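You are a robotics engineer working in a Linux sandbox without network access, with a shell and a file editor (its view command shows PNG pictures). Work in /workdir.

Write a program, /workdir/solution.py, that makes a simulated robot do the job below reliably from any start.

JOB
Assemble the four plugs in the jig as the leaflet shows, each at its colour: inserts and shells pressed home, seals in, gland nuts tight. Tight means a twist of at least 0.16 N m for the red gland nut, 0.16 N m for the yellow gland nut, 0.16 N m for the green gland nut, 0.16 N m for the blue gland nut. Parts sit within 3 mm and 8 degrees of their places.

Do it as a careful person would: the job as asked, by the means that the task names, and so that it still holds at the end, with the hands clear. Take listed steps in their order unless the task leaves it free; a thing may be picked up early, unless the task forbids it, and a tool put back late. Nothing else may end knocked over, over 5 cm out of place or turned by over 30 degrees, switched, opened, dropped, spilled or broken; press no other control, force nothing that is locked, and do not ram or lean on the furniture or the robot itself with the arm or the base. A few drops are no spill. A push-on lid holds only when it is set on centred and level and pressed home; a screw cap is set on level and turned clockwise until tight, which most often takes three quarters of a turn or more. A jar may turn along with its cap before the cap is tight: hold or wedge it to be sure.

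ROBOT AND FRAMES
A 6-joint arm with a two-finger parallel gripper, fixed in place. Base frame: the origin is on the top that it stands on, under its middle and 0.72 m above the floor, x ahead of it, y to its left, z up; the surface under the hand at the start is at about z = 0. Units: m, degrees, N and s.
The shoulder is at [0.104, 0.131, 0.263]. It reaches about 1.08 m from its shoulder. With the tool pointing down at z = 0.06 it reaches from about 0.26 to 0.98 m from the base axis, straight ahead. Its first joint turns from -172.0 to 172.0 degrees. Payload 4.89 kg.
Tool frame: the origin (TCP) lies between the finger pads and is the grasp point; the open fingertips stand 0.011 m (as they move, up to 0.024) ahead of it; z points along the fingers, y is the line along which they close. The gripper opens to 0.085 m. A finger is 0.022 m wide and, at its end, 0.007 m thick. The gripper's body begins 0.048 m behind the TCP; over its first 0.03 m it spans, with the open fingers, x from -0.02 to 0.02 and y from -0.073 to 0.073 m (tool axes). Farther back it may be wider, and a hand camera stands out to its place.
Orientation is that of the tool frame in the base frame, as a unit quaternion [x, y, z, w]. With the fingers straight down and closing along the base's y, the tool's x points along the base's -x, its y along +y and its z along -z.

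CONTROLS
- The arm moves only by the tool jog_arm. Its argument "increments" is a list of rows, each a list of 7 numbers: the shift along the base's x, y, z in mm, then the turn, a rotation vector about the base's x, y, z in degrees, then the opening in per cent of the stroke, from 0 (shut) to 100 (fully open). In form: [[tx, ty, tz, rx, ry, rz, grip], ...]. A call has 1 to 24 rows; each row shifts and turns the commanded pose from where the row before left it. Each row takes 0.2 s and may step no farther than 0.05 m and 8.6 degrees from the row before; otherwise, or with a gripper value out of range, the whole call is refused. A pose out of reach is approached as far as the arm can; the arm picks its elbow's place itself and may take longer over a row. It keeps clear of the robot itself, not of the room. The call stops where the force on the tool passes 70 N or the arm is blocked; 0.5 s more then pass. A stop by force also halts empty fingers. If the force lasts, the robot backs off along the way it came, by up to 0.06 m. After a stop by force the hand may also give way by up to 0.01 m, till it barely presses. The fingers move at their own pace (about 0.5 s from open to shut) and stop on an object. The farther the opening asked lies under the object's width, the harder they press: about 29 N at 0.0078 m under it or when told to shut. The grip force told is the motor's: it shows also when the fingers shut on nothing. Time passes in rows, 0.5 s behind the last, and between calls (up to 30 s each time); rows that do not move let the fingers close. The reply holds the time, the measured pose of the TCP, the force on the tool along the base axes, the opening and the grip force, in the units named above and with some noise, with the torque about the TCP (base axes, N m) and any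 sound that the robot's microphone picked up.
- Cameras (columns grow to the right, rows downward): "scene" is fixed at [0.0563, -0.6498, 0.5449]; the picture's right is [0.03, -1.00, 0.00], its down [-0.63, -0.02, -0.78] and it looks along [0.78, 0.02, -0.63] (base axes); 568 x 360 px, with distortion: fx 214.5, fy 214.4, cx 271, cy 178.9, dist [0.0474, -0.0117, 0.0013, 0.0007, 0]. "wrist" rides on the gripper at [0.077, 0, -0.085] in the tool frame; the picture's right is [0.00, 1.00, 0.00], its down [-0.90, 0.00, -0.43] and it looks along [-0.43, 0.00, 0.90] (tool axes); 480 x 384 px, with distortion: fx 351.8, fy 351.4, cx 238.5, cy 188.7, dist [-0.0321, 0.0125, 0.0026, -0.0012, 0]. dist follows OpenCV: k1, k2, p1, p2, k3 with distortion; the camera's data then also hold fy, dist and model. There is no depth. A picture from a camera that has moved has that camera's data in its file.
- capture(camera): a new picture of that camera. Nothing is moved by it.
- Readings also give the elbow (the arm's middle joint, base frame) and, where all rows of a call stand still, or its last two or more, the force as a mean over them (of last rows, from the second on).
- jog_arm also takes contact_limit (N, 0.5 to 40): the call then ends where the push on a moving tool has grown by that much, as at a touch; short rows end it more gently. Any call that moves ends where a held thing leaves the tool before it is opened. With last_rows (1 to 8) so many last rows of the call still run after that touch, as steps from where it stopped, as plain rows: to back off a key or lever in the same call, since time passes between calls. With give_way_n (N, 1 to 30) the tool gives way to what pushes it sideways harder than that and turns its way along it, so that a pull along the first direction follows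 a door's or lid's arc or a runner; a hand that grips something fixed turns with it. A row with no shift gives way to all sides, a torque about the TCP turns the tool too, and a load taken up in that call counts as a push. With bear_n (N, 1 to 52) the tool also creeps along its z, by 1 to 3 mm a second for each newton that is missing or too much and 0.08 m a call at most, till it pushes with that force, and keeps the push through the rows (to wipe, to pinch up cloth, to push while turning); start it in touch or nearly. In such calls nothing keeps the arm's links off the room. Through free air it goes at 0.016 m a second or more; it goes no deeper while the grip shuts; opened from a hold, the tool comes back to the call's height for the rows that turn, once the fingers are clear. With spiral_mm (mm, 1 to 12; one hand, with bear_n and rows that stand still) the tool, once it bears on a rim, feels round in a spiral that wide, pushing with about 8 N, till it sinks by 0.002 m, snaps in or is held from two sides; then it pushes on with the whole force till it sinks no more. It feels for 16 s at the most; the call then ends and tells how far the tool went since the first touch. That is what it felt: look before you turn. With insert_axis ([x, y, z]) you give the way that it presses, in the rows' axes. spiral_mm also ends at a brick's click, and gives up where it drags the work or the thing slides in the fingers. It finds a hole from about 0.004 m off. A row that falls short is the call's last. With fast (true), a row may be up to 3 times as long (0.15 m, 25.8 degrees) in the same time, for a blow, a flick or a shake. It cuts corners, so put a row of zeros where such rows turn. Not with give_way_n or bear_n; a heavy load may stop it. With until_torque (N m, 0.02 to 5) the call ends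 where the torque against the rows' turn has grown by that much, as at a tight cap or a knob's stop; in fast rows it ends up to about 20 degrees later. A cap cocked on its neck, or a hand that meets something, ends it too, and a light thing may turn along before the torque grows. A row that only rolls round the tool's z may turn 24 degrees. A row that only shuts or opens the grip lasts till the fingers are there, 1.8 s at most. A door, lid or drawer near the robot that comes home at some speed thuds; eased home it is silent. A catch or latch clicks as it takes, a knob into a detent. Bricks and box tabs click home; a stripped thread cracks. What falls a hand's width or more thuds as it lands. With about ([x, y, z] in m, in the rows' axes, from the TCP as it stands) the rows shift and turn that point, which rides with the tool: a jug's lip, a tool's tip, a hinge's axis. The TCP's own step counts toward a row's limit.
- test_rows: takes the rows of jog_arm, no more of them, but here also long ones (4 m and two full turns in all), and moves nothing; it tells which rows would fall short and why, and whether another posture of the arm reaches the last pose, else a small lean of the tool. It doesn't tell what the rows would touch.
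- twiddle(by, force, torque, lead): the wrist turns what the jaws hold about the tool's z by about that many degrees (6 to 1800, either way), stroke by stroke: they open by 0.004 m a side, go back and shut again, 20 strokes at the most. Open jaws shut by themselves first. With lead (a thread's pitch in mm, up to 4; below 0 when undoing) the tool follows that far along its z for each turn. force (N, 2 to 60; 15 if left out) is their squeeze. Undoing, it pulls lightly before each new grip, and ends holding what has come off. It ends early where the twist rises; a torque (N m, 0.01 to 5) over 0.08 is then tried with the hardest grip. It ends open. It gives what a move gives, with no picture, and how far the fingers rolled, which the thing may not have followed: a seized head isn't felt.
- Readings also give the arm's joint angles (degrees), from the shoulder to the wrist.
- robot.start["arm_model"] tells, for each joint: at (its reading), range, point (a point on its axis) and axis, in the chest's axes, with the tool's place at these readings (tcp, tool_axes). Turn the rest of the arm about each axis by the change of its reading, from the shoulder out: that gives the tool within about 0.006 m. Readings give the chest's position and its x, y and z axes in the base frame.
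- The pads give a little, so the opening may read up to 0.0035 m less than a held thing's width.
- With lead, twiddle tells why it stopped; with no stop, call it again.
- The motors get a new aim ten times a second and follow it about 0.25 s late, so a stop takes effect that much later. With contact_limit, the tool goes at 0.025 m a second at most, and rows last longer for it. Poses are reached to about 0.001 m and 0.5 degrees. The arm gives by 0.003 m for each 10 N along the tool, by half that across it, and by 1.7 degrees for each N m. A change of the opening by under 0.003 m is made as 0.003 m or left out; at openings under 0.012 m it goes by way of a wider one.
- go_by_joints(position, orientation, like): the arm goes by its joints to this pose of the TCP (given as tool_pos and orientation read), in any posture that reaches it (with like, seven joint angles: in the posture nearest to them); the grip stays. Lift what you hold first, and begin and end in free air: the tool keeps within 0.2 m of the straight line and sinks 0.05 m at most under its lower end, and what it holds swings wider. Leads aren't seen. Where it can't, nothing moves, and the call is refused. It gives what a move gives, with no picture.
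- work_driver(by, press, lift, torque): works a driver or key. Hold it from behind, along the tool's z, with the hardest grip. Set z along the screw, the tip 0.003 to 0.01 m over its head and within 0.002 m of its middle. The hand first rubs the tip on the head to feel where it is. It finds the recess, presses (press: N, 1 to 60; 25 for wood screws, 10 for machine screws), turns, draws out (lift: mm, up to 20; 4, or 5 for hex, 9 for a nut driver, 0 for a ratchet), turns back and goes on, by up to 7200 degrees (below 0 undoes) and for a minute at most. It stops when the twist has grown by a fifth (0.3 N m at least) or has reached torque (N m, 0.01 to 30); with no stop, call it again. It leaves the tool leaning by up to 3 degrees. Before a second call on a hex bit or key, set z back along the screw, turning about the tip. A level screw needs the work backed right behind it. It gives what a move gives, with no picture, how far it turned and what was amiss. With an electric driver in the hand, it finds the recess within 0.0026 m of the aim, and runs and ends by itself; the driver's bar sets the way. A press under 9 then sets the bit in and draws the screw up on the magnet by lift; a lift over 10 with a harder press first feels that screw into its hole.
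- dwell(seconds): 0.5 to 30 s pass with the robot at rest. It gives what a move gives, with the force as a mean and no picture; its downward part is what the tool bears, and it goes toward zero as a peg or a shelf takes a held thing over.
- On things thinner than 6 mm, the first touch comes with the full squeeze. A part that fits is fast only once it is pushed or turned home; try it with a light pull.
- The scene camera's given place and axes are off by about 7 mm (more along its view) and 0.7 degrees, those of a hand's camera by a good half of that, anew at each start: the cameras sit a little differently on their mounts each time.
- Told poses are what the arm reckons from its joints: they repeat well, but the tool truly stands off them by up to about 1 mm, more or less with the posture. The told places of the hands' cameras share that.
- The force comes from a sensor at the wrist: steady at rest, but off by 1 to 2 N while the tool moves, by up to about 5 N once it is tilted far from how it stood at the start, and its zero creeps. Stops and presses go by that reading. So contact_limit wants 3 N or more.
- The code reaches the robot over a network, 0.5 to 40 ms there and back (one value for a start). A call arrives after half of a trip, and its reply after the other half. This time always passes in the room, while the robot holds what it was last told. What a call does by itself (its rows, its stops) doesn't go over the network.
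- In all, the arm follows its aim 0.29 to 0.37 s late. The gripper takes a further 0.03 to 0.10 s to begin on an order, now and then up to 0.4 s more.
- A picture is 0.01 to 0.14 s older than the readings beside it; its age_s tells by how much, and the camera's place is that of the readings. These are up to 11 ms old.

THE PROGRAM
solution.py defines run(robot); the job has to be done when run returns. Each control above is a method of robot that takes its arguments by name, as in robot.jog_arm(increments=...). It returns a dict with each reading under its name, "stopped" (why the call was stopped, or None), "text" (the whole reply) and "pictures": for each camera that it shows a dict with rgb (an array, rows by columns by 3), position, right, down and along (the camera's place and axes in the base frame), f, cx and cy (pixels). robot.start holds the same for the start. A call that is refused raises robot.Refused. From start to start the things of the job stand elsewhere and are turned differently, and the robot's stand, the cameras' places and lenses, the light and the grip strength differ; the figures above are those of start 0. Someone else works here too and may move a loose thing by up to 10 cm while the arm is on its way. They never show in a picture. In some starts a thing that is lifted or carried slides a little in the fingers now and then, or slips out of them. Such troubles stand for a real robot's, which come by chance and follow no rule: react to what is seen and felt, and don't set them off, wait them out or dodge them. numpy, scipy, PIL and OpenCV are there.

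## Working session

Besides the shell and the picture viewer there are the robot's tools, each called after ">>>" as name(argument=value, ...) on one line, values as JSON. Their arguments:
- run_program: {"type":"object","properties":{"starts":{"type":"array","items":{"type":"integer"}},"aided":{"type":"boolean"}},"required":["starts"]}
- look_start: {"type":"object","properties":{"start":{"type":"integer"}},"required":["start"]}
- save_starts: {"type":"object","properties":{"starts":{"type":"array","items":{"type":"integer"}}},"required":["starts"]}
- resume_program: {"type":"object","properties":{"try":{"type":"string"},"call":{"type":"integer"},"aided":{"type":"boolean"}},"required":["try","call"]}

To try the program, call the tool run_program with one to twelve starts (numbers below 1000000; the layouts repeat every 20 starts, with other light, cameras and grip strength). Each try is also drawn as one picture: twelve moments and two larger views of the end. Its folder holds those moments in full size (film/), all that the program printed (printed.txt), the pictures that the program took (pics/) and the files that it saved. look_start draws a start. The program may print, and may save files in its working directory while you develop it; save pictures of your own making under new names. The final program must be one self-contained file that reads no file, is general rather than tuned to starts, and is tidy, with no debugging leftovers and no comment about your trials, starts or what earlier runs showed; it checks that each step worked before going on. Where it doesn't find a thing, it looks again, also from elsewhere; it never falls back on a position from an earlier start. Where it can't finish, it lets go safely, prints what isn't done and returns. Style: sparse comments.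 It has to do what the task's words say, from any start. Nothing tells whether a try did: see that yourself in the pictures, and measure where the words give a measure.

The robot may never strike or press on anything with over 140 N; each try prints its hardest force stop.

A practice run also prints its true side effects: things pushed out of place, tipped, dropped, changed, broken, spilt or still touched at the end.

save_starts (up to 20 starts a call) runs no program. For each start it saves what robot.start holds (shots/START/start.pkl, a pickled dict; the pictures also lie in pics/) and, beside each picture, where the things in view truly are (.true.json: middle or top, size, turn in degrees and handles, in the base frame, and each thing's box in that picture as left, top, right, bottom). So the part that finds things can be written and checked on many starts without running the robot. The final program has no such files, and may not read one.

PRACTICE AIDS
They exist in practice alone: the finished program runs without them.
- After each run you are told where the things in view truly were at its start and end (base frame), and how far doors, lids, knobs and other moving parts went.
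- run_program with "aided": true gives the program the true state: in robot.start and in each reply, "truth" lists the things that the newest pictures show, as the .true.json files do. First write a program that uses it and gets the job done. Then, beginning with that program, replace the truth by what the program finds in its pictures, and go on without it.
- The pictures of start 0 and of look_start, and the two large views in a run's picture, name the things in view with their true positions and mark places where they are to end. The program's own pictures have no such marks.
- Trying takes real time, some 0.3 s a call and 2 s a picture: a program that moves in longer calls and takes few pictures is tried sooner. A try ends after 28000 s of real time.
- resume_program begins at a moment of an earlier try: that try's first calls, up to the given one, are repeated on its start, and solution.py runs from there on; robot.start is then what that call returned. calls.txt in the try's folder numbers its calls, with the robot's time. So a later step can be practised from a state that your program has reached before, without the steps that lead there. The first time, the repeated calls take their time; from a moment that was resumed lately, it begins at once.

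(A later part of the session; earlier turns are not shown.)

```bash
cd /workdir; cat src/10_head.py src/15_hand.py src/60_arm.py
```

```text
"""Assembles four plugs in their jig: inserts, shells, seals, gland nuts. Lengths are in mm."""
import copy
import itertools
import re

import cv2
import numpy as np
from scipy import ndimage
from scipy.optimize import least_squares
from scipy.spatial.transform import Rotation

COLOURS = ("red", "yellow", "green", "blue")
UP = np.array([0.0, 0.0, 1.0])
TOOL_DOWN = np.diag([-1.0, 1.0, -1.0])

JIG_HALF = (148.0, 35.5)
JIG_HEIGHT = 26.0
STATIONS = (-111.0, -37.0, 37.0, 111.0)
PATCH_Y, PATCH_HALF = -29.4, (17.0, 5.5)
PIN_X = 9.5
BLOCK_HALF, BLOCK_HEIGHT = 62.0, 24.0


class Trouble(Exception):
    """A step did not work out."""


def turn(axis, degrees):
    """Rotation matrices about an axis; broadcasts over the angles."""
    axis = np.asarray(axis, float)
    vec = np.radians(np.asarray(degrees, float))[..., None] * axis / np.linalg.norm(axis, axis=-1, keepdims=True)
    return Rotation.from_rotvec(vec.reshape(-1, 3)).as_matrix().reshape(vec.shape[:-1] + (3, 3))


def rot_z(degrees):
    return turn(UP, degrees)


def rot_y(degrees):
    return turn([0, 1, 0], degrees)


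def from_rotvec(degrees):
    return Rotation.from_rotvec(degrees, degrees=True).as_matrix()


def to_rotvec(R):
    return Rotation.from_matrix(R).as_rotvec(degrees=True)


def unit(v):
    return v / np.maximum(np.linalg.norm(v, axis=-1, keepdims=True), 1e-9)


def wrap(degrees, period=360.0):
    return (degrees + period / 2) % period - period / 2


def bearing(v):
    return np.degrees(np.arctan2(v[..., 1], v[..., 0]))


def slant(v):
    """Angle between a direction and the vertical."""
    return np.degrees(np.arccos(np.clip(v[..., 2], -1, 1)))


def ramp(x, zero, one):
    return np.clip((x - zero) / (one - zero), 0, 1)


def first(item):
    return item[0]


def grid(*axes):
    return np.stack(np.meshgrid(*axes, indexing="ij"), -1).reshape(-1, len(axes)).astype(float)


class Pose:
    def __init__(self, R, p):
        self.R, self.p = np.asarray(R, float), np.asarray(p, float)

    def __matmul__(self, other):
        return Pose(self.R @ other.R, self.R @ other.p + self.p)

    def inverse(self):
        return Pose(self.R.T, -self.R.T @ self.p)

    def to_world(self, points):
        return np.asarray(points, float) @ self.R.T + self.p

    def to_local(self, points):
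        return (np.asarray(points, float) - self.p) @ self.R

    def shifted(self, by):
        return Pose(self.R, self.p + by)

    @property
    def axis(self):
        return self.R[:, 2]


# ---------------------------------------------------------------- the robot's build

SHOULDER = np.array([60.0, 0.0, 263.0])
UPPER_ARM, FOREARM, SIDE_STEP, WRIST_LINK, HAND_LENGTH = 425.0, 392.0, 133.0, 100.0, 242.0
PLATE_CENTRE, PLATE_HALF = np.array([0.0, -30.0, 87.0]), np.array([153.0, 187.0, 19.0])
MAX_ROLL = 170.0
FULL_GAP = 85.0


def from_plate(points):
    """Distance from the plate that carries the arm and overhangs the bench."""
    return np.linalg.norm(np.maximum(np.abs(points - PLATE_CENTRE) - PLATE_HALF, 0), axis=-1)


def fingertip(gap):
    """How far the fingertips stand ahead of the TCP."""
    return np.sqrt(57.15 ** 2 - ((gap - 11) / 2) ** 2) - 32.85


def finger_sections(gap):
    """Cross-sections of one finger from its tip back: (z, half width, inner y, outer y)."""
    tip, inner = fingertip(gap), gap / 2
    return np.array([(tip, 11, inner, inner + 7.5), (tip - 12, 11, inner, inner + 7.5),
                     (tip - 15, 11, inner, inner + 11.5), (tip - 34, 13.5, inner, inner + 16),
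                     (tip - 42, 15, inner, inner + 29), (-48, 20, 0.7 * inner, max(inner + 32, 58)),
                     (-72, 20, 0.7 * inner, max(inner + 32, 64))])


def finger_outline(gap):
    z, half, inner, outer = finger_sections(gap).T
    return np.array([[np.c_[sx * half, sy * y, z] for sx, y in ((-1, inner), (1, inner), (1, outer), (-1, outer))]
                     for sy in (-1, 1)]).transpose(0, 2, 1, 3)


def hand_points(gap):
    """Points on the fingers, the gripper's body and its camera, in the tool frame."""
    sections = finger_sections(gap)
    points = []
    for back in (0, 6, 12, 16, 25, 34, 42, 52, 64, 78, 90):
        z = sections[0, 0] - back
        half, inner, outer = (np.interp(-z, -sections[:, 0], sections[:, i]) for i in (1, 2, 3))
        across = np.linspace(inner, outer, 2 + int((outer - inner) / 14))
        points.append(grid(np.linspace(-half, half, 5 if back == 0 else 3), np.r_[across, -across], [z]))
    ring = rot_z(np.arange(0, 360, 30))[:, :, 0] * 42
    points += [ring - z * UP for z in (74, 100, 130, 160, 190)]
    points += [grid([-20, 0, 20], [-14, 0, 14], [-48]), grid([-62, -48], [-25, 0, 25], [-66, -118]),
               grid([62, 84, 106], [-46, -23, 0, 23, 46], [-66, -104])]
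    return np.concatenate(points)


class Posture:
    """The arm's joints for one or many tool poses."""

    def __init__(self, R, p):
        z = R[..., 2]
        self.wrist = p - HAND_LENGTH * z
        flat = self.wrist - SHOULDER
        radius = np.hypot(flat[..., 0], flat[..., 1])
        self.heading = bearing(flat) - np.degrees(np.arcsin(np.minimum(SIDE_STEP / radius, 1)))
        frame = rot_z(self.heading)
        ahead, self.left = frame[..., 0], frame[..., 1]
        self.out = unit(np.cross(z, self.left))
        self.roll = np.degrees(np.arctan2((R[..., 1] * self.out).sum(-1), -(R[..., 0] * self.out).sum(-1)))
        self.knuckle = self.wrist - WRIST_LINK * self.out - SIDE_STEP * self.left
        span = self.knuckle - SHOULDER
        length = np.linalg.norm(span, axis=-1)
        bend = np.arccos(np.clip((UPPER_ARM ** 2 + length ** 2 - FOREARM ** 2) / (2 * UPPER_ARM * length), -1, 1))
        rise = np.arctan2(span[..., 2], (span * ahead).sum(-1)) + bend
        self.elbow = SHOULDER + UPPER_ARM * (np.cos(rise)[..., None] * ahead + np.sin(rise)[..., None] * UP)
        fold = (unit(self.knuckle - self.elbow) * -self.out).sum(-1)
        self.strain = ramp(length, 770, 810) + ramp(length, 220, 130) + ramp(radius, 260, 190)
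        self.in_reach = ((length < 810) & (length > 130) & (radius > 190) & (np.abs(self.heading) < 165)
                         & (np.abs(self.roll) <= MAX_ROLL) & (np.abs((z * self.left).sum(-1)) < 0.88) & (fold < 0.3))

    def links(self):
        """Centres of balls of radius 60 that cover the forearm and the wrist."""
        forearm = [self.elbow + t * (self.knuckle - self.elbow) for t in (0, 0.25, 0.5, 0.7, 0.85, 1)]
        return np.stack(forearm + [self.knuckle + y * self.left for y in (65, SIDE_STEP)] + [self.wrist], -2)


def rolled(z, p, roll):
    """The orientations with this finger direction and this angle of the last joint."""
    out = Posture(np.stack([z, z, z], -1), p).out
    x = (turn(z, roll) @ -out[..., None])[..., 0]
    return np.stack([x, np.cross(z, x), z], -1)


def straight(a, b, step=45.0, step_degrees=8.0):
    spin = to_rotvec(b.R @ a.R.T)
    count = int(max(1, np.ceil(np.linalg.norm(b.p - a.p) / step), np.ceil(np.linalg.norm(spin) / step_degrees)))
    return [Pose(from_rotvec(spin * t) @ a.R, a.p + t * (b.p - a.p)) for t in np.arange(1, count + 1) / count]


def swing(a, b):
    """Poses on an arc round the arm's base, along which the last joint stays in its range."""
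    ends = []
    for pose in (a, b):
        flat = pose.p - SHOULDER
        ends.append(np.r_[bearing(flat), np.hypot(*flat[:2]), pose.p[2], pose.axis @ rot_z(bearing(flat)), Posture(pose.R, pose.p).roll])
    for count in range(1, 120):
        v = ends[0] + np.linspace(0, 1, count + 1)[:, None] * (ends[1] - ends[0])
        frames = rot_z(v[:, 0])
        p = frames[:, :, 0] * v[:, 1:2] + v[:, 2:3] * UP + SHOULDER * [1, 1, 0]
        R = rolled(unit((frames @ v[:, 3:6, None])[..., 0]), p, v[:, 6])
        spins = np.linalg.norm(to_rotvec(R[1:] @ R[:-1].transpose(0, 2, 1)), axis=1)
        if np.linalg.norm(np.diff(p, axis=0), axis=1).max() < 48 and spins.max() < 8.4 and count > abs(v[-1, 6] - v[0, 6]) / 30:
            return [Pose(*pose) for pose in zip(R[1:], p[1:])]
    raise Trouble("no way between two poses")


# ---------------------------------------------------------------- moving and looking

class Arm:
    """Keeps track of the commanded pose, which the rows of jog_arm build on."""

    def __init__(self, robot):
        self.robot = robot
        self.reply = robot.start
        self.aim, self.aim_known = self.pose, False
        self.asked_gap = self.gap
        self.heard = []
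        self.told_mount = self.mount = self.pose.inverse() @ told_camera(robot.start["pictures"]["wrist"])
        self.bench_tint = None

    @property
    def pose(self):
        return Pose(Rotation.from_quat(self.reply["orientation"]).as_matrix(), 1000 * np.array(self.reply["tool_pos"]))

    @property
    def gap(self):
        return 1000 * self.reply["opening"]

    @property
    def load(self):
        """The force on the tool, and the torque about the vertical."""
        return np.r_[self.reply["force"], self.reply["wrist_torque"][2]]

    @property
    def roll(self):
        return Posture(self.aim.R, self.aim.p).roll

    def rows(self, poses):
        grip = float(np.clip(100 * self.asked_gap / FULL_GAP, 0, 100))
        return [[*(b.p - a.p).tolist(), *to_rotvec(b.R @ a.R.T).tolist(), grip] for a, b in zip([self.aim] + poses, poses)]

    def follow(self, poses, **options):
        """Runs through the poses; tells whether the call ran to its end."""
        for begin in range(0, len(poses), 24):
            chunk = poses[begin:begin + 24]
            self.reply = self.robot.jog_arm(increments=self.rows(chunk), **options)
            self.heard += re.findall("snap|pop", "".join(re.findall("heard:.*", self.reply["text"])))
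            start, self.aim = self.aim, chunk[-1]
            if self.reply["stopped"] and "contact_limit" in options:
                way = unit(self.aim.p - start.p)
                self.aim, self.aim_known = Pose(self.aim.R, start.p + way * (way @ (self.pose.p - start.p))), False
                return False
            if self.reply["stopped"] or "fall short" in self.reply["text"]:
                self.aim, self.aim_known = self.pose, False
                return False
        return True

    def line(self, goal, step=45.0, **options):
        return self.follow(straight(self.aim, goal, step), **options)

    def lift(self, by, step=45.0, **options):
        return self.line(self.aim.shifted(by * UP), step, **options)

    def steer(self, point, goal):
        """Moves by what a point of the tool measurably lacks to its goal; the joints' play is not chased."""
        lack = goal - self.pose.to_world(point)
        lack[:2] = unit(lack[:2]) * max(np.linalg.norm(lack[:2]) - 0.4, 0)
        if np.linalg.norm(lack) > 0.15:
            self.line(self.aim.shifted(lack), 10, contact_limit=5)

    def set_gap(self, gap):
        self.asked_gap = gap
        self.follow([self.aim] * 2)

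    def anchor(self):
        """Makes the commanded pose exactly known again; the hand has to be in free air."""
        if self.aim_known and np.linalg.norm(self.aim.p - self.pose.p) < 1.3 and np.linalg.norm(to_rotvec(self.aim.R @ self.pose.R.T)) < 0.8:
            return
        try:
            self.reply = self.robot.go_by_joints(position=(self.aim.p / 1000).tolist(), like=list(self.reply["joint angles"]),
                                                 orientation=Rotation.from_matrix(self.aim.R).as_quat().tolist())
            self.aim_known = True
        except self.robot.Refused:
            self.aim = self.pose

    def can_follow(self, poses):
        spread = [poses[i] for i in np.unique(np.linspace(len(poses) - 1, 0, min(len(poses), 24)).round().astype(int))]
        try:
            return "would fall short" not in self.robot.test_rows(increments=self.rows(spread))
        except self.robot.Refused:
            return True

    def picture(self, mask_fingers=True):
        picture = self.robot.capture(camera="wrist")["pictures"]["wrist"]
        tool = Pose(told_camera(picture).R @ self.told_mount.R.T, self.pose.p)
        view = View(picture, tool @ self.mount, self.bench_tint)
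        view.tool = tool
        fingers = finger_outline(self.gap) if mask_fingers else []
        return view.without([tool.to_world(np.concatenate(piece)) for finger in fingers for piece in zip(finger, finger[1:])])


def stack(poses):
    return np.array([pose.R for pose in poses]), np.array([pose.p for pose in poses])


class Pilot:
    """Finds free ways over the bench and places to look from."""

    def __init__(self, arm, bench):
        self.arm, self.bench = arm, bench
        self.held, self.in_hand = None, None

    def outline(self, gap):
        points = hand_points(gap)
        return np.r_[points, self.in_hand.to_world(self.held.shape.hull[::4])] if self.held else points

    def ways(self, a, b):
        """Ways between two poses: direct, over the top, and round by the front of the bench."""
        frame = self.bench.frame
        routes = [[]]
        for front in (np.inf, 90, -60):
            for height in (85, 100, 115, 130, 145, 170, 210, 250, 295):
                sides = []
                for end in (a, b):
                    x, y, z = frame.to_local(end.p)
                    sides.append([Pose(end.R, frame.to_world(p)) for p in ((x, y, max(z, min(height, 145))), (x, min(y, front), max(z, height)))])
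                if front == np.inf and height < 200:
                    routes += [sides[0][1:], sides[1][1:]]
                routes.append(sides[0] + sides[1][::-1])
        for route in routes:
            stops = [a] + route + [b]
            yield [pose for s, t in zip(stops, stops[1:]) if np.abs(s.p - t.p).max() + np.abs(s.R - t.R).max() > 1e-6 for pose in swing(s, t)]

    def way_to(self, goal, gap):
        points = self.outline(gap)
        start = self.arm.aim
        ends = self.bench.room(*stack([start, goal]), points)
        tight, refusals = [], 0
        for way in self.ways(start, goal):
            if not way:
                return [goal]
            R, p = stack([pose for s, t in zip([start] + way, way) for pose in straight(s, t, 16, 4)])
            travelled = [np.linalg.norm((p - end.p)[:, :2], axis=1) + 2 * np.linalg.norm(to_rotvec(R @ end.R.T), axis=1) for end in (start, goal)]
            room = self.bench.room(R, p - np.minimum(np.min(travelled, 0) / 5, 12)[:, None] * UP, points)
            allowed = np.min([end - 1.5 + 0.1 * t for end, t in zip(ends, travelled)], 0)
            if (room >= np.minimum(allowed, 15)).all():
                if self.arm.can_follow(way):
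                    return way
                refusals += 1
                if refusals == 3:
                    return None
            elif (room >= np.minimum(allowed, 5)).all():
                tight.append(way)
        return next((way for way in tight[:3] if self.arm.can_follow(way)), None)

    def go(self, goal, gap=None):
        """Travels to the goal; tells whether there was a way."""
        arm = self.arm
        way = self.way_to(goal, arm.gap if gap is None else max(gap, arm.gap))
        if way is None:
            return False
        if gap is not None:
            arm.asked_gap = gap
        if not arm.follow(way + [goal]):
            raise Trouble("the arm was stopped on its way: " + str(arm.reply["stopped"]))
        arm.anchor()
        return True

    def look(self, target, distance, slant_wanted=22.0, azimuth=None, unlike=()):
        """A picture of a point from the handiest free place, or None."""
        arm = self.arm
        options = grid(np.arange(0, 360, 15), [8, 22, 32, 42, 52, 62], [1, 1.25, 1.6])
        azimuths, slants, farther = options.T
        sight = arm.mount.R @ unit(np.array([0, -0.1, 1]))
        R = rot_z(azimuths) @ rot_y(np.degrees(np.arctan2(-sight[0], sight[2])) - slants) @ TOOL_DOWN
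        rays = R @ sight
        p = target - rays * (distance * farther)[:, None] - R @ arm.mount.p
        cost = np.abs(slants - slant_wanted) / 10 + 6 * (farther - 1) + effort(arm.aim, R, p) / 2 + 2 * Posture(R, p).strain
        if azimuth is not None:
            cost += np.abs(wrap(azimuths - azimuth)) / 8
        for view in unlike:
            cost += 10 * ramp(np.degrees(np.arccos(np.clip(rays @ unit(target - view.camera.p), -1, 1))), 42, 10)
        cost[self.bench.room(R, p - 10 * UP, self.outline(FULL_GAP)) < 15] = np.inf
        cost[~Posture(R, p).in_reach] = np.inf
        for best in np.argsort(cost)[:6]:
            if np.isfinite(cost[best]) and self.go(Pose(R[best], p[best]), FULL_GAP):
                view = arm.picture()
                self.bench.carve([view])
                return view
        return None


def effort(start, R, p):
    """Roughly the seconds that the arm takes from a pose to others."""
    roll = np.abs(Posture(R, p).roll - Posture(start.R, start.p).roll)
    lean = np.degrees(np.arccos(np.clip(R[..., 2] @ start.axis, -1, 1)))
    return np.maximum(np.hypot(roll, lean) / 42, np.linalg.norm(p - start.p, axis=-1) / 240)
```

```bash
cd /workdir; cat src/70_stock.py src/75_grasp.py
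```

```text
# ---------------------------------------------------------------- keeping track of the parts

class Stock:
    """Finds the loose parts, and finds them again when they are no longer where they were."""
    NEAR_SPOTS = ((-170, -90), (-370, -70), (-370, 190), (-170, 210), (170, 190), (370, 170), (370, -70), (170, -130))
    FAR_SPOTS = ((0, -230), (-280, -220), (-500, 40), (-330, 320), (-270, 60), (0, 110), (270, 40), (330, 320), (520, 100), (330, -220))

    def __init__(self, pilot):
        self.pilot, self.bench = pilot, pilot.bench
        self.parts = [Part(shape, "black" if shape is SEAL else colour) for shape in (INSERT, SHELL, SEAL, NUT) for colour in COLOURS]
        self.bench.parts = self.parts
        self.unfound = set()

    def missing(self):
        return [part for part in self.parts if part.pose is None]

    def put(self, part, pose):
        part.pose = pose
        self.bench.changed()

    def masked(self, views, keep=None):
        hulls = [part.hull() for part in self.bench.placed_parts() if part is not keep]
        return [view.without(hulls, 1) for view in views]

    def survey(self, spots, views):
        for x, y in spots:
            target = self.bench.frame.to_world([x, y, 0]) - SHOULDER * [1, 1, 0]
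            target = target * max(1, 300 / np.linalg.norm(target)) + SHOULDER * [1, 1, 0]
            view = self.pilot.look(target, 380, unlike=views[-1:])
            if view:
                views.append(view)

    def take(self, views=()):
        """Looks over the whole bench and places every loose part anew."""
        views = list(views)
        self.survey(self.NEAR_SPOTS, views)
        self.bench.find_block(views)
        for part in self.parts:
            if part.station is None:
                self.put(part, None)
        for spots in ((), self.FAR_SPOTS):
            if self.missing():
                self.survey(spots, views)
                for colour, spot in self.identify(views)[:8]:
                    if any(part.colour == colour for part in self.missing()) and self.is_free(spot):
                        close = []
                        for slant_wanted in (22, 42, 32):
                            close += filter(None, [self.pilot.look(spot, 220, slant_wanted, unlike=close)])
                        self.identify(close, spot)
        self.unfound = set(self.missing())

    def is_free(self, point):
        return all(np.linalg.norm(part.centre - point) > 0.5 * part.shape.radius + 6 for part in self.bench.placed_parts())

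    def identify(self, views, near=None):
        """Gives poses to the missing parts that the views show; returns the spots that stay unexplained."""
        centre, half = ((0, 30), (600, 380)) if near is None else (self.bench.frame.to_local(near), (48, 48))
        cells = self.bench.frame.to_world(np.array([level_grid(centre, half, 4, z) for z in (9, 21, 35, 47)]))
        spots = []
        for colour, points in sightings(views, {part.colour for part in self.missing()}, cells).items():
            spots += [(colour, point) for point in points[self.bench.in_the_open(points) & (from_plate(points) > 20)][:30]]
        doubtful = []
        for upright_only in (True, False):
            others, options, doubtful = self.masked(views), [], []
            for colour, spot in spots:
                for shape in {part.shape for part in self.missing() if part.colour == colour} if self.is_free(spot) else ():
                    options.append((*recognise(shape, colour, spot, others, upright_only), shape, colour, spot))
            for quality, pose, shape, colour, spot in sorted(options, key=first, reverse=True):
                wanted = [part for part in self.missing() if (part.shape, part.colour) == (shape, colour)]
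                if wanted and quality > (0.72 if upright_only or near is None else LIKELY) and self.is_free(pose.p):
                    self.put(wanted[0], pose)
                elif wanted and not any(other is spot for _, other in doubtful):
                    doubtful.append((colour, spot))
        return doubtful

    def is_gone(self, part, views):
        """Whether the views show something else where the part should be."""
        spots = part.pose.to_world(np.r_[RADIALS[::3], 0.5 * RADIALS[::3]] * 0.8 * part.shape.width / 2 + part.shape.middle)
        shares = [view.at(view.shade(part.colour), spots).mean() for view in views if view.at(view.clear, spots).min() > 0.99]
        return len(shares) >= 2 and max(shares) < 0.25

    def has_moved(self, part, view):
        return likeness(part.shape, part.colour, part.pose, self.masked([view], part)) < 0.45

    def locate(self, part):
        """Takes close looks at a part till its pose is sure."""
        views, quality = [], 0
        for slant_wanted in (22, 35, 45, 30):
            views += filter(None, [self.pilot.look(part.centre, 190, slant_wanted, unlike=views)])
            if len(views) < 2:
                continue
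            quality, pose = recognise(part.shape, part.colour, part.centre, self.masked(views, part))
            if quality > SURE - 0.03 * len(views) + 0.03 or self.is_gone(part, views):
                break
        if quality < LIKELY:
            self.put(part, None)
            raise Trouble(f"the {part} is not where it was")
        self.put(part, pose)
        for other in self.bench.placed_parts():
            if other.station is None and other is not part and self.is_gone(other, self.masked(views, other)):
                self.put(other, None)


# ---------------------------------------------------------------- choosing grasps

# Where the pads take a part: (height on its axis, width there, offset across the pad, depth behind the fingertip, cost).
HOLDS = {
    INSERT: [(7.5, 31, 0, 4.2, 0), (8, 31, 7, 3, 0.6), (8, 31, -7, 3, 0.6), (-0.6, 37, 0, 6, 0.8), (-0.6, 37, 5, 4.5, 1.1), (-0.6, 37, -5, 4.5, 1.1)],
    SHELL: [(-7, 37.4, 0, 6, 0), (-2, 37.4, 0, 6, 0.2)],
    SEAL: [(4.5, 13, 0, 3, 0), (0, 13, 0, 4, 0.1), (1, 13, 6, 3.5, 0.4), (1, 13, -6, 3.5, 0.4), (5, 13, 7.5, 2.5, 1), (5, 13, -7.5, 2.5, 1)],
    NUT: [(0, 27.8, 0, 6, 0), (2, 27.8, 0, 4, 0.2), (0, 27.8, 6, 5, 0.5), (0, 27.8, -6, 5, 0.5)]}
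RESTING_TILTS = {INSERT: (48, 142), SHELL: (0, 90), SEAL: (0, 90), NUT: (0, 90)}
HOME_HEIGHT = {INSERT: 3.0, SHELL: 26.5, SEAL: 49.5, NUT: 50.7}
NUT_START = 57.0
FINGER_PLAY = 6.0
REGRASP_COST = 6.0


class Grasps:
    """Tool poses in a part's frame, closing across its axis."""

    def __init__(self, shape, pose):
        up = pose.R[2]
        phase = bearing(up) if slant(up) > 20 else 0.0
        spin, lean, index = grid(phase + np.arange(0, 360, 15), np.arange(-170, 181, 10), range(len(HOLDS[shape]))).T
        height, width, across, depth, cost = np.array(HOLDS[shape], float)[index.astype(int)].T
        R = rot_z(spin) @ rot_y(lean) @ TOOL_DOWN
        contact = np.c_[across, 0 * across, fingertip(width) - depth]
        p = height[:, None] * UP - (R @ contact[..., None])[..., 0]
        keep = np.ones(len(R), bool)
        if shape is INSERT:
            corners = (grid([-11, 11], [0], [0, -30]) + fingertip(31) * UP) @ R.transpose(0, 2, 1) + p[:, None]
            keep = (width > 31) | (corners[..., 2].min(1) > 2.4)
        self.R, self.p, self.width, self.contact = R[keep], p[keep], width[keep], contact[keep]
        self.plain = ((lean == 0) & (index == 0))[keep]
        self.cost = cost[keep] + 0.3 * ~self.plain


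class Planner:
    """Plans how a part gets to its station, by way of rests on the bench where one grasp will not do."""

    def __init__(self, bench, part, station):
        self.bench, self.part = bench, part
        shape = part.shape
        self.grasps = grasps = Grasps(shape, part.pose)
        if shape is INSERT:
            homes = [(spin, rise) for spin in (0, 180) for rise in (1, 5, 9)]
        else:
            homes = [(spin, NUT_START - HOME_HEIGHT[NUT] if shape is NUT else 0) for spin in range(0, 360, 15)]
        self.places = [station @ Pose(rot_z(spin), (HOME_HEIGHT[shape] + rise) * UP) for spin, rise in homes]
        self.values = np.array([0.1 * rise * (shape is INSERT) for _, rise in homes])
        self.homes = len(homes)
        self.pick_costs = self.costs([part.pose], grasps.R, grasps.p, grasps.width)[0] + grasps.cost
        usable = grasps.plain | (shape is INSERT)
        self.put_costs = np.full((self.homes, len(usable)), np.inf)
        self.put_costs[:, usable] = self.costs(self.places, grasps.R[usable], grasps.p[usable], grasps.width[usable])
        if self.totals().min() > REGRASP_COST:
            self.add_rests()

    def costs(self, places, R, p, widths):
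        """How awkward each grasp is at each place; infinite where the hand does not fit."""
        place_R, place_p = stack(places)
        tool_R, tool_p = place_R[:, None] @ R, p @ place_R.transpose(0, 2, 1) + place_p[:, None]
        tilt, incline = slant(-tool_R[..., 2]), np.abs(90 - slant(tool_R[..., 1]))
        costs = np.full(tilt.shape, np.inf)
        for width in np.unique(widths):
            chosen = np.argwhere((tilt < 72) & (incline < 26) & (widths == width))
            for i, j in (batch.T for batch in np.array_split(chosen, len(chosen) // 1500 + 1) if len(batch)):
                room = self.bench.room(tool_R[i, j], tool_p[i, j], hand_points(width + FINGER_PLAY), self.part)
                posture = Posture(tool_R[i, j], tool_p[i, j])
                cost = 2.5 * ramp(room, 7, 1) + (tilt[i, j] / 38) ** 2 + incline[i, j] / 10 + 2 * posture.strain + ramp(np.abs(posture.roll), 155, 170)
                costs[i, j] = np.where(room > 1, cost, np.inf)
        return costs

    def totals(self):
        return self.pick_costs + (self.put_costs + self.values[:, None]).min(0)

    def add_rests(self):
        if len(self.places) > self.homes:
            return
        shape, grasps, spot = self.part.shape, self.grasps, self.bench.work_spot(self.part)
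        rests, drops = [], []
        for tilt in RESTING_TILTS[shape]:
            rolls = {0: [0], 48: [90, 270], 142: [90, 270]}.get(tilt, range(0, 360, 30))
            for heading, roll, drop in itertools.product(range(0, 360, 30), rolls, (0, 2, 4) if tilt == 0 else (0,)):
                R = rot_z(heading) @ rot_y(tilt) @ rot_z(roll)
                rests.append(Pose(R, spot + (drop - (shape.hull @ R.T)[:, 2].min()) * UP))
                drops.append(drop)
        costs = self.costs(rests, grasps.R, grasps.p, grasps.width)
        onward = finish = (self.put_costs + self.values[:, None]).min(0)
        for _ in range(3):
            values = REGRASP_COST + 0.6 * np.array(drops) + (costs + grasps.cost + onward).min(1)
            onward = np.minimum(finish, (costs + values[:, None]).min(0))
        self.places += rests
        self.values, self.put_costs = np.r_[self.values, values], np.r_[self.put_costs, costs]

    def picks(self, hand):
        """Grasps in the order of merit, each unlike those before it: (tool pose, width, contact point)."""
        grasps = self.grasps
        R, p = self.part.pose.R @ grasps.R, self.part.pose.to_world(grasps.p)
        fresh = np.ones(len(R), bool)
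        for attempt in range(14):
            if attempt == 6 or not np.isfinite(self.totals()[fresh]).any():
                self.add_rests()
            totals = np.where(fresh, self.totals() + effort(hand, R, p) / 12, np.inf)
            best = totals.argmin()
            if np.isfinite(totals[best]):
                fresh &= (R * R[best]).sum((1, 2)) < 1 + 2 * np.cos(np.radians(24))
                yield Pose(R[best], p[best]), grasps.width[best], grasps.contact[best]

    def puts(self, hand, in_hand, width):
        """Places for the part as it now sits in the hand, best first: (pose, whether it is the station)."""
        grasp = in_hand.inverse()
        tried = set()
        for _ in range(2):
            costs = self.costs(self.places, grasp.R[None], grasp.p[None], np.array([width]))[:, 0] + self.values
            costs += effort(hand, *stack([place @ grasp for place in self.places])) / 8
            if self.part.shape is not INSERT and slant(-grasp.axis) > 6:
                costs[:self.homes] = np.inf
            for best in [i for i in np.argsort(costs) if i not in tried and np.isfinite(costs[i])][:6]:
                tried.add(best)
                yield self.places[best], best < self.homes
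            self.add_rests()
```

```bash
cd /workdir; cat src/80_handling.py
```

```text
# ---------------------------------------------------------------- handling one part

STIFFNESS = 2.7
SAFE_HEIGHT = 55.0
FULL_SQUEEZE = 9.0
# Above its place on the plug: where a part begins to enter, and how far short of it it may stop.
ENTRY = {INSERT: 19.0, SHELL: 22.0, SEAL: 7.5, NUT: 12.0}
SLACK = {INSERT: 4.0, SHELL: 4.0, SEAL: 2.5, NUT: 3.0}
SEARCH = np.r_[[np.zeros(3)], 1.5 * RADIALS[::6], 2.5 * RADIALS[3::6]]


class Handler:
    """Picks a part up, carries it, and sets it down or fits it."""

    def __init__(self, stock):
        self.stock, self.pilot = stock, stock.pilot
        self.arm, self.bench = stock.pilot.arm, stock.bench
        self.width, self.contact = 0.0, np.zeros(3)
        self.full_grip = 30.0

    def way_out(self, tool, part, gap, height):
        """The pose above a grasp from which the hand comes in and to which it takes the part; None if there is no room."""
        lowest = tool.to_world(hand_points(gap))[:, 2].min()
        points = np.r_[hand_points(gap), tool.to_local(part.hull()[::4] + 3 * UP)]
        upward = unit(UP - tool.R[:, 1] * tool.R[2, 1])
        for way in (upward, unit(upward - tool.axis), -tool.axis):
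            above = tool.shifted(way * max(height - lowest, 25) / way[2])
            R, p = stack(straight(tool, above, 6))
            if self.bench.room(R, p, hand_points(gap), part).min() > 1 and from_plate(points @ tool.R.T + p[:, None]).min() > 2:
                return above
        return None

    def opening_for(self, tool, part, width):
        room = self.bench.room(tool.R, tool.p, hand_points(width + FINGER_PLAY), part)
        return width + FINGER_PLAY + 2 * np.clip(room - 3, 0, 3)

    def reach(self, part, planner):
        """Brings the open hand over a part; returns the grasp, or None if there is no room for one."""
        arm, pilot = self.arm, self.pilot
        for tool, self.width, self.contact in planner.picks(arm.aim):
            gap = self.opening_for(tool, part, self.width)
            above = self.way_out(tool, part, gap, max(SAFE_HEIGHT, part.hull()[:, 2].max() + 10))
            if above and pilot.go(above, gap) and arm.can_follow(straight(above, tool, 10)):
                return tool
        return None

    def nudge(self, part):
        """Pushes or rolls a part that cannot be gripped towards free room."""
        arm, hull, options = self.arm, part.hull(), []
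        middle, low = part.pose.to_world(part.shape.middle) * [1, 1, 0], hull[:, 2].min()
        body = np.c_[hull[::3, :2], np.maximum(hull[::3, 2], low + 5)]
        for way, spin, rolling in itertools.product(RADIALS, (0, 90, 180, 270), (False, True)):
            if rolling and (abs(way @ part.pose.axis) > 0.4 or abs(part.pose.axis[2]) > 0.5):
                continue
            behind = ((middle - hull) @ way).max() + 14
            tip = middle + hull[:, 2].max() * UP if rolling else middle - behind * way + (low + 5) * UP
            start = Pose(rot_z(bearing(way) + spin) @ TOOL_DOWN, tip + fingertip(0) * UP)
            room = self.bench.room(*stack([start.shifted(way * t) for t in (0, 15, 30, 45)]), hand_points(0), part).min()
            ahead = self.bench.clearance(body + way * np.array([8, 20, 35])[:, None, None], part).min()
            gain = self.bench.clearance(middle + way * (20 if rolling else 35) + np.outer([low + 5, 45, 80], UP), part).clip(0, 60).mean()
            if room > 1 and ahead > -0.7:
                options.append((gain + min(room, 6) - effort(arm.aim, start.R, start.p), start, way, rolling))
        for _, start, way, rolling in sorted(options, key=first, reverse=True)[:8]:
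            above = start.shifted(max(115 - start.p[2], 25) * UP)
            if self.pilot.go(above, 0.0) and arm.can_follow([start, start.shifted(45 * way)]):
                arm.line(start.shifted(-3 * rolling * UP), 10, contact_limit=4)
                arm.line(arm.aim.shifted((26 if rolling else 42) * way - 0.5 * rolling * UP), 5, contact_limit=10)
                arm.lift(above.p[2] - arm.aim.p[2], 15)
                self.stock.put(part, part.pose.shifted((15 if rolling else 36) * way))
                return

    def pick(self, part, tool):
        arm, pilot = self.arm, self.pilot
        above, gap = arm.aim, arm.asked_gap
        if not arm.line(tool, 10, contact_limit=6):
            arm.line(above, 15)
            raise Trouble(f"the fingers met something on the way to the {part}")
        arm.set_gap(self.width - FULL_SQUEEZE)
        if not self.is_holding():
            arm.set_gap(gap)
            arm.line(above, 15)
            raise Trouble(f"the fingers did not close on the {part}")
        if part.shape is not SEAL:
            self.full_grip = arm.reply["grasp_force"]
        in_hand = arm.pose.inverse() @ part.pose
        square = from_rotvec(np.degrees(np.cross(in_hand.axis, unit(in_hand.axis * [1, 0, 1]))))
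        pilot.held, pilot.in_hand = part, Pose(square @ in_hand.R, (self.contact + square @ (in_hand.p - self.contact)) * [1, 0, 1])
        self.stock.put(part, None)
        if not arm.line(above, 12):
            raise Trouble(f"could not lift the {part}")

    def is_holding(self):
        return self.width - 3 < self.arm.gap < self.width + 2

    def check_hold(self):
        """Looks at the part in the fingers; tells how far it has slid."""
        part, before = self.pilot.held, self.pilot.in_hand
        if not self.is_holding():
            raise Trouble(f"the {part} slipped out")
        view = self.arm.picture(mask_fingers=False)
        tool, shape = view.tool, part.shape

        def fitted(pose, freedom):
            pose = fit_edges(shape, pose, [view], freedom, tool.R, 1.0)
            if shape is INSERT:
                pose = fit_edges(shape, pose, [view], [0, 0, 0, 0, 0, 4], pose.R, 1.0, shape.solids[1:])
            return likeness(shape, part.colour, pose, [view]), pose

        results = [fitted(tool @ before, [0.3, 0.15, 0.5, 0, 0.5, 0])]
        if results[0][0] < SURE or np.linalg.norm(tool.to_local(results[0][1].p) - before.p) > 0.8:
            # One picture cannot tell the depth of so small a thing as the seal, so that is only followed along the fingers.
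            play = float(shape is not SEAL)
            shifts = grid(np.arange(-6, 7) * play, [0], np.arange(-8, 11)) @ tool.R.T
            for swing_by in np.unique(np.array([0, -8, 8, -16, 16, -26, 26]) * play):
                R = rot_y(swing_by)
                pose = tool @ Pose(R @ before.R, self.contact + R @ (before.p - self.contact))
                quality, pose = fitted(slide(shape, part.colour, pose, [view], shifts), [2 * play, 0.15, 3, 0, 5 * play, 0])
                results.append((quality - 0.03, pose))
        quality, pose = max(results, key=first)
        self.debug = (view, pose, [round(r[0], 2) for r in results])
        if quality < 0.45:
            raise Trouble(f"cannot tell how the {part} sits in the fingers")
        self.pilot.in_hand = tool.inverse() @ pose
        return np.abs(self.pilot.in_hand.to_world(shape.hull) - before.to_world(shape.hull)).max()

    def carry(self, planner):
        """Brings the part over its next place; returns that place and whether it is the station."""
        arm, pilot, part = self.arm, self.pilot, self.pilot.held
        self.check_hold()
        for _ in range(4):
            for place, is_home in planner.puts(arm.aim, pilot.in_hand, self.width):
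                tool = self.tool_for(place)
                drop = place.to_world(part.shape.hull)[:, 2].min()
                above = tool.shifted((ENTRY[part.shape] + 12 if is_home else SAFE_HEIGHT - drop) * UP)
                if pilot.go(above) and arm.can_follow(straight(above, tool, 10)):
                    break
            else:
                raise Trouble(f"found no place for the {part}")
            if self.check_hold() < 2:
                return place, is_home
        raise Trouble(f"the {part} keeps sliding in the fingers")

    def tool_for(self, place):
        """The tool's pose that puts the held part there; nearly upright counts as upright."""
        tool = place @ self.pilot.in_hand.inverse()
        if slant(-tool.axis) < 1.5:
            R = rot_z(bearing(tool.R[:, 1]) - 90) @ TOOL_DOWN
            tool = Pose(R, place.p - R @ self.pilot.in_hand.p)
        return tool

    def let_go(self, lift):
        arm, pilot, part = self.arm, self.pilot, self.pilot.held
        pose = arm.pose @ pilot.in_hand
        arm.set_gap(self.opening_for(arm.aim, part, self.width))
        pilot.held = None
        self.stock.put(part, pose)
        arm.line(arm.aim.shifted(lift * unit(UP - arm.aim.R[:, 1] * arm.aim.R[2, 1])), 15)

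    def set_down(self, place):
        arm = self.arm
        tool = self.tool_for(place)
        if arm.line(tool.shifted(12 * UP), 10, contact_limit=6):
            arm.line(tool.shifted(-3 * UP), 2, contact_limit=3)
        self.let_go(SAFE_HEIGHT)

    def put_away(self):
        """Sets the held part down on a free spot, however it sits in the fingers."""
        arm, pilot = self.arm, self.pilot
        spot, points = self.bench.work_spot(pilot.held), pilot.outline(arm.gap)
        for R in [arm.aim.R, *(rot_z(np.arange(0, 360, 90)) @ TOOL_DOWN)]:
            lowest = (points @ R.T)[:, 2].min()
            if pilot.go(Pose(R, spot - R @ pilot.in_hand.p * [1, 1, 0] + (30 - lowest) * UP)):
                break
        arm.lift(-5 - arm.aim.to_world(points)[:, 2].min(), 10, contact_limit=4)
        self.let_go(SAFE_HEIGHT)

    def give_way(self, rest, push, pivot=None):
        """One step towards bearing down with this force and none sideways; with a pivot, none about that either."""
        arm = self.arm
        aim, load = arm.aim, arm.load - rest
        side = np.linalg.norm(load[:2])
        down = np.clip((push - load[2]) / STIFFNESS, -2, 2.2 * ramp(side - 0.3 * load[2], 5, 1.5))
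        aim = aim.shifted(np.r_[unit(load[:2]) * min(side / 4, 0.6) * ramp(side, 0.5, 1), -down])
        if pivot is not None:
            twist = load[3] - np.cross(pivot - aim.p, load[:3])[2] / 1000
            R = rot_z(0.6 * np.sign(twist) * ramp(abs(twist), 0.025, 0.08))
            aim = Pose(R @ aim.R, pivot + R @ (aim.p - pivot))
        return arm.follow([aim])

    def push(self, rest, force):
        """Presses straight down till a snap is heard, the force is reached or the fingers slide; then eases off."""
        arm = self.arm
        start, height, heard = arm.aim, arm.pose.p[2], len(arm.heard)
        for _ in range(14):
            if "snap" in arm.heard[heard:] or (arm.load - rest)[2] > force or arm.pose.p[2] < height - 4:
                break
            self.give_way(rest, force + 2)
        arm.follow([Pose(start.R, np.r_[start.p[:2], arm.aim.p[2] + max((arm.load - rest)[2] - 1, 0) / STIFFNESS])] * 2)

    def feed(self, rest, floor):
        """Works the held part down till it stalls; tells whether that is at this height of the tool."""
        arm, shape = self.arm, self.pilot.held.shape
        lowest, stalled = arm.pose.p[2], 0
        while self.is_holding() and lowest > floor - 1.5 and stalled < (2 if lowest < floor + SLACK[shape] else 8):
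            self.give_way(rest, 4 if shape is NUT else 7, (arm.aim @ self.pilot.in_hand).p if shape is INSERT else None)
            lowest, stalled = (arm.pose.p[2], 0) if arm.pose.p[2] < lowest - 0.3 else (lowest, stalled + 1)
        return lowest < floor + SLACK[shape]

    def fit(self, place):
        """Lowers the held part onto its plug, and pushes it home where the grasp allows."""
        arm, part = self.arm, self.pilot.held
        shape, tool = part.shape, self.tool_for(place)
        foot = self.pilot.in_hand.to_world(-shape.half_height * UP)
        entry = ENTRY[shape] - (place.p[2] - self.bench.jig.p[2] - HOME_HEIGHT[shape]) * (shape is INSERT)
        for offset in SEARCH:
            arm.line(tool.shifted(offset + (entry + 9) * UP), 10)
            for height in (6.5, 4.5, 3):
                arm.steer(foot, tool.to_world(foot) + offset + (entry + height) * UP)
            rest = arm.load
            arm.lift(-entry - 3, 3, contact_limit=4)
            if self.feed(rest, tool.p[2]) or not self.is_holding():
                break
            arm.lift(tool.p[2] + entry + 3 - arm.pose.p[2], 4)
        else:
            arm.lift(10)
            raise Trouble(f"the {part} does not go in")
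        if self.is_holding():
            firm = shape is SHELL or (shape is INSERT and slant(-tool.axis) < 25 and self.width < INSERT.width - 2)
            self.push(rest, 26 if firm else 0)

    def press(self, part, force):
        """Presses on a part with the shut fingertips; tells how far its top then stands above its place."""
        arm = self.arm
        spins = bearing(self.bench.jig.R[:, 0]) + np.arange(0, 360, 180 if part.shape is INSERT else 30)
        R = rot_z(spins) @ TOOL_DOWN
        touch = part.centre + (part.shape.half_height + fingertip(0)) * UP
        if not any(self.pilot.go(Pose(R[i], touch + 25 * UP), 0.0) for i in np.argsort(effort(arm.aim, R, touch))):
            raise Trouble(f"found no way to press the {part}")
        arm.set_gap(0.0)
        rest, above = arm.load, arm.aim
        if not arm.lift(-30, 3, contact_limit=4):
            self.push(rest, force if arm.pose.p[2] < touch[2] + 10 else 8)
        height = arm.pose.p[2] - touch[2] + 0.8
        arm.line(above, 15)
        return height


# ---------------------------------------------------------------- screwing a nut on

PITCH, STROKE = 2.0, 165.0
NUT_GAP, RUNNING_GRIP = 38.0, 19.0
SEATED, TIGHT, WANTED_TWIST = 0.1, 0.19, 0.28


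class Wrench:
    """Turns a nut that sits on its plug, in strokes of the last joint."""

    def __init__(self, handler, nut):
        self.handler, self.arm, self.nut = handler, handler.arm, nut
        self.rest = self.arm.load
        self.axis = nut.centre[:2]

    def come_in(self):
        arm = self.arm
        p = self.nut.centre + (fingertip(NUT.width) - 5) * UP
        if not self.handler.pilot.go(Pose(rolled(-UP, p, -STROKE), p + 28 * UP), NUT_GAP):
            raise Trouble(f"found no way to the {self.nut}")
        if not arm.lift(-28, 10, contact_limit=5):
            raise Trouble(f"the fingers met something on the way to the {self.nut}")

    def grip(self, force):
        self.arm.set_gap(NUT.width - 7.8 * min(force / self.handler.full_grip, 1.1))
        if abs(self.arm.gap - NUT.width) > 2.5:
            raise Trouble(f"the fingers did not close on the {self.nut}")

    def take_hold(self):
        arm = self.arm
        for _ in range(2):
            arm.steer(np.zeros(3), np.r_[self.axis, arm.pose.p[2]])
        self.rest = arm.load
        self.grip(RUNNING_GRIP)

    def roll(self, degrees, pitch, **options):
        start = self.arm.aim
        angles = np.linspace(0, degrees, int(np.ceil(abs(degrees) / 20)) + 1)[1:]
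        return self.arm.follow([Pose(start.R @ rot_z(angle), start.p - pitch * angle / 360 * UP) for angle in angles], **options)

    def swing_back(self, to):
        self.arm.set_gap(NUT_GAP)
        self.roll(to - self.arm.roll, 0)
        self.take_hold()

    def relax(self):
        """Eases the load on the plug, and pushes it back home if it has popped."""
        if self.arm.heard[-1:] == ["pop"]:
            self.handler.push(self.rest, 12)
        for _ in range(3):
            load = self.arm.load - self.rest
            if np.linalg.norm(load[:2]) > 2 or not -1 < load[2] < 4:
                self.handler.give_way(self.rest, 1)

    @property
    def twist(self):
        return (self.arm.load - self.rest)[3]

    def run_down(self):
        """Turns till the twist rises; tells whether it did."""
        arm = self.arm
        arm.heard.clear()
        self.take_hold()
        for _ in range(6):
            places = []
            for _ in range(3):
                self.relax()
                if arm.heard[-1:] == ["pop"]:
                    return False
                places.append(arm.pose.p[:2])
                if not self.roll(2 * STROKE / 3, PITCH, until_torque=SEATED) or self.twist > SEATED:
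                    return True
            self.axis = np.mean(places, 0)
            self.swing_back(-STROKE)
        return False

    def wring(self):
        """Twists the seated nut with a firm grip; returns the twist reached."""
        if self.arm.roll > STROKE - 80:
            self.swing_back(0)
        self.relax()
        self.grip(34)
        twists = [0.0]
        while max(twists) < WANTED_TWIST and self.arm.roll < STROKE and len(twists) < 40 and sum(twist > TIGHT for twist in twists) < 8:
            self.roll(4 if max(twists) < 0.12 else 2, PITCH)
            twists.append(self.twist)
        return max(twists)

    def tighten(self):
        """Returns the twist reached."""
        self.come_in()
        twist = self.wring() if self.run_down() else 0.0
        self.arm.set_gap(NUT_GAP)
        self.arm.lift(28, 10)
        return twist
```

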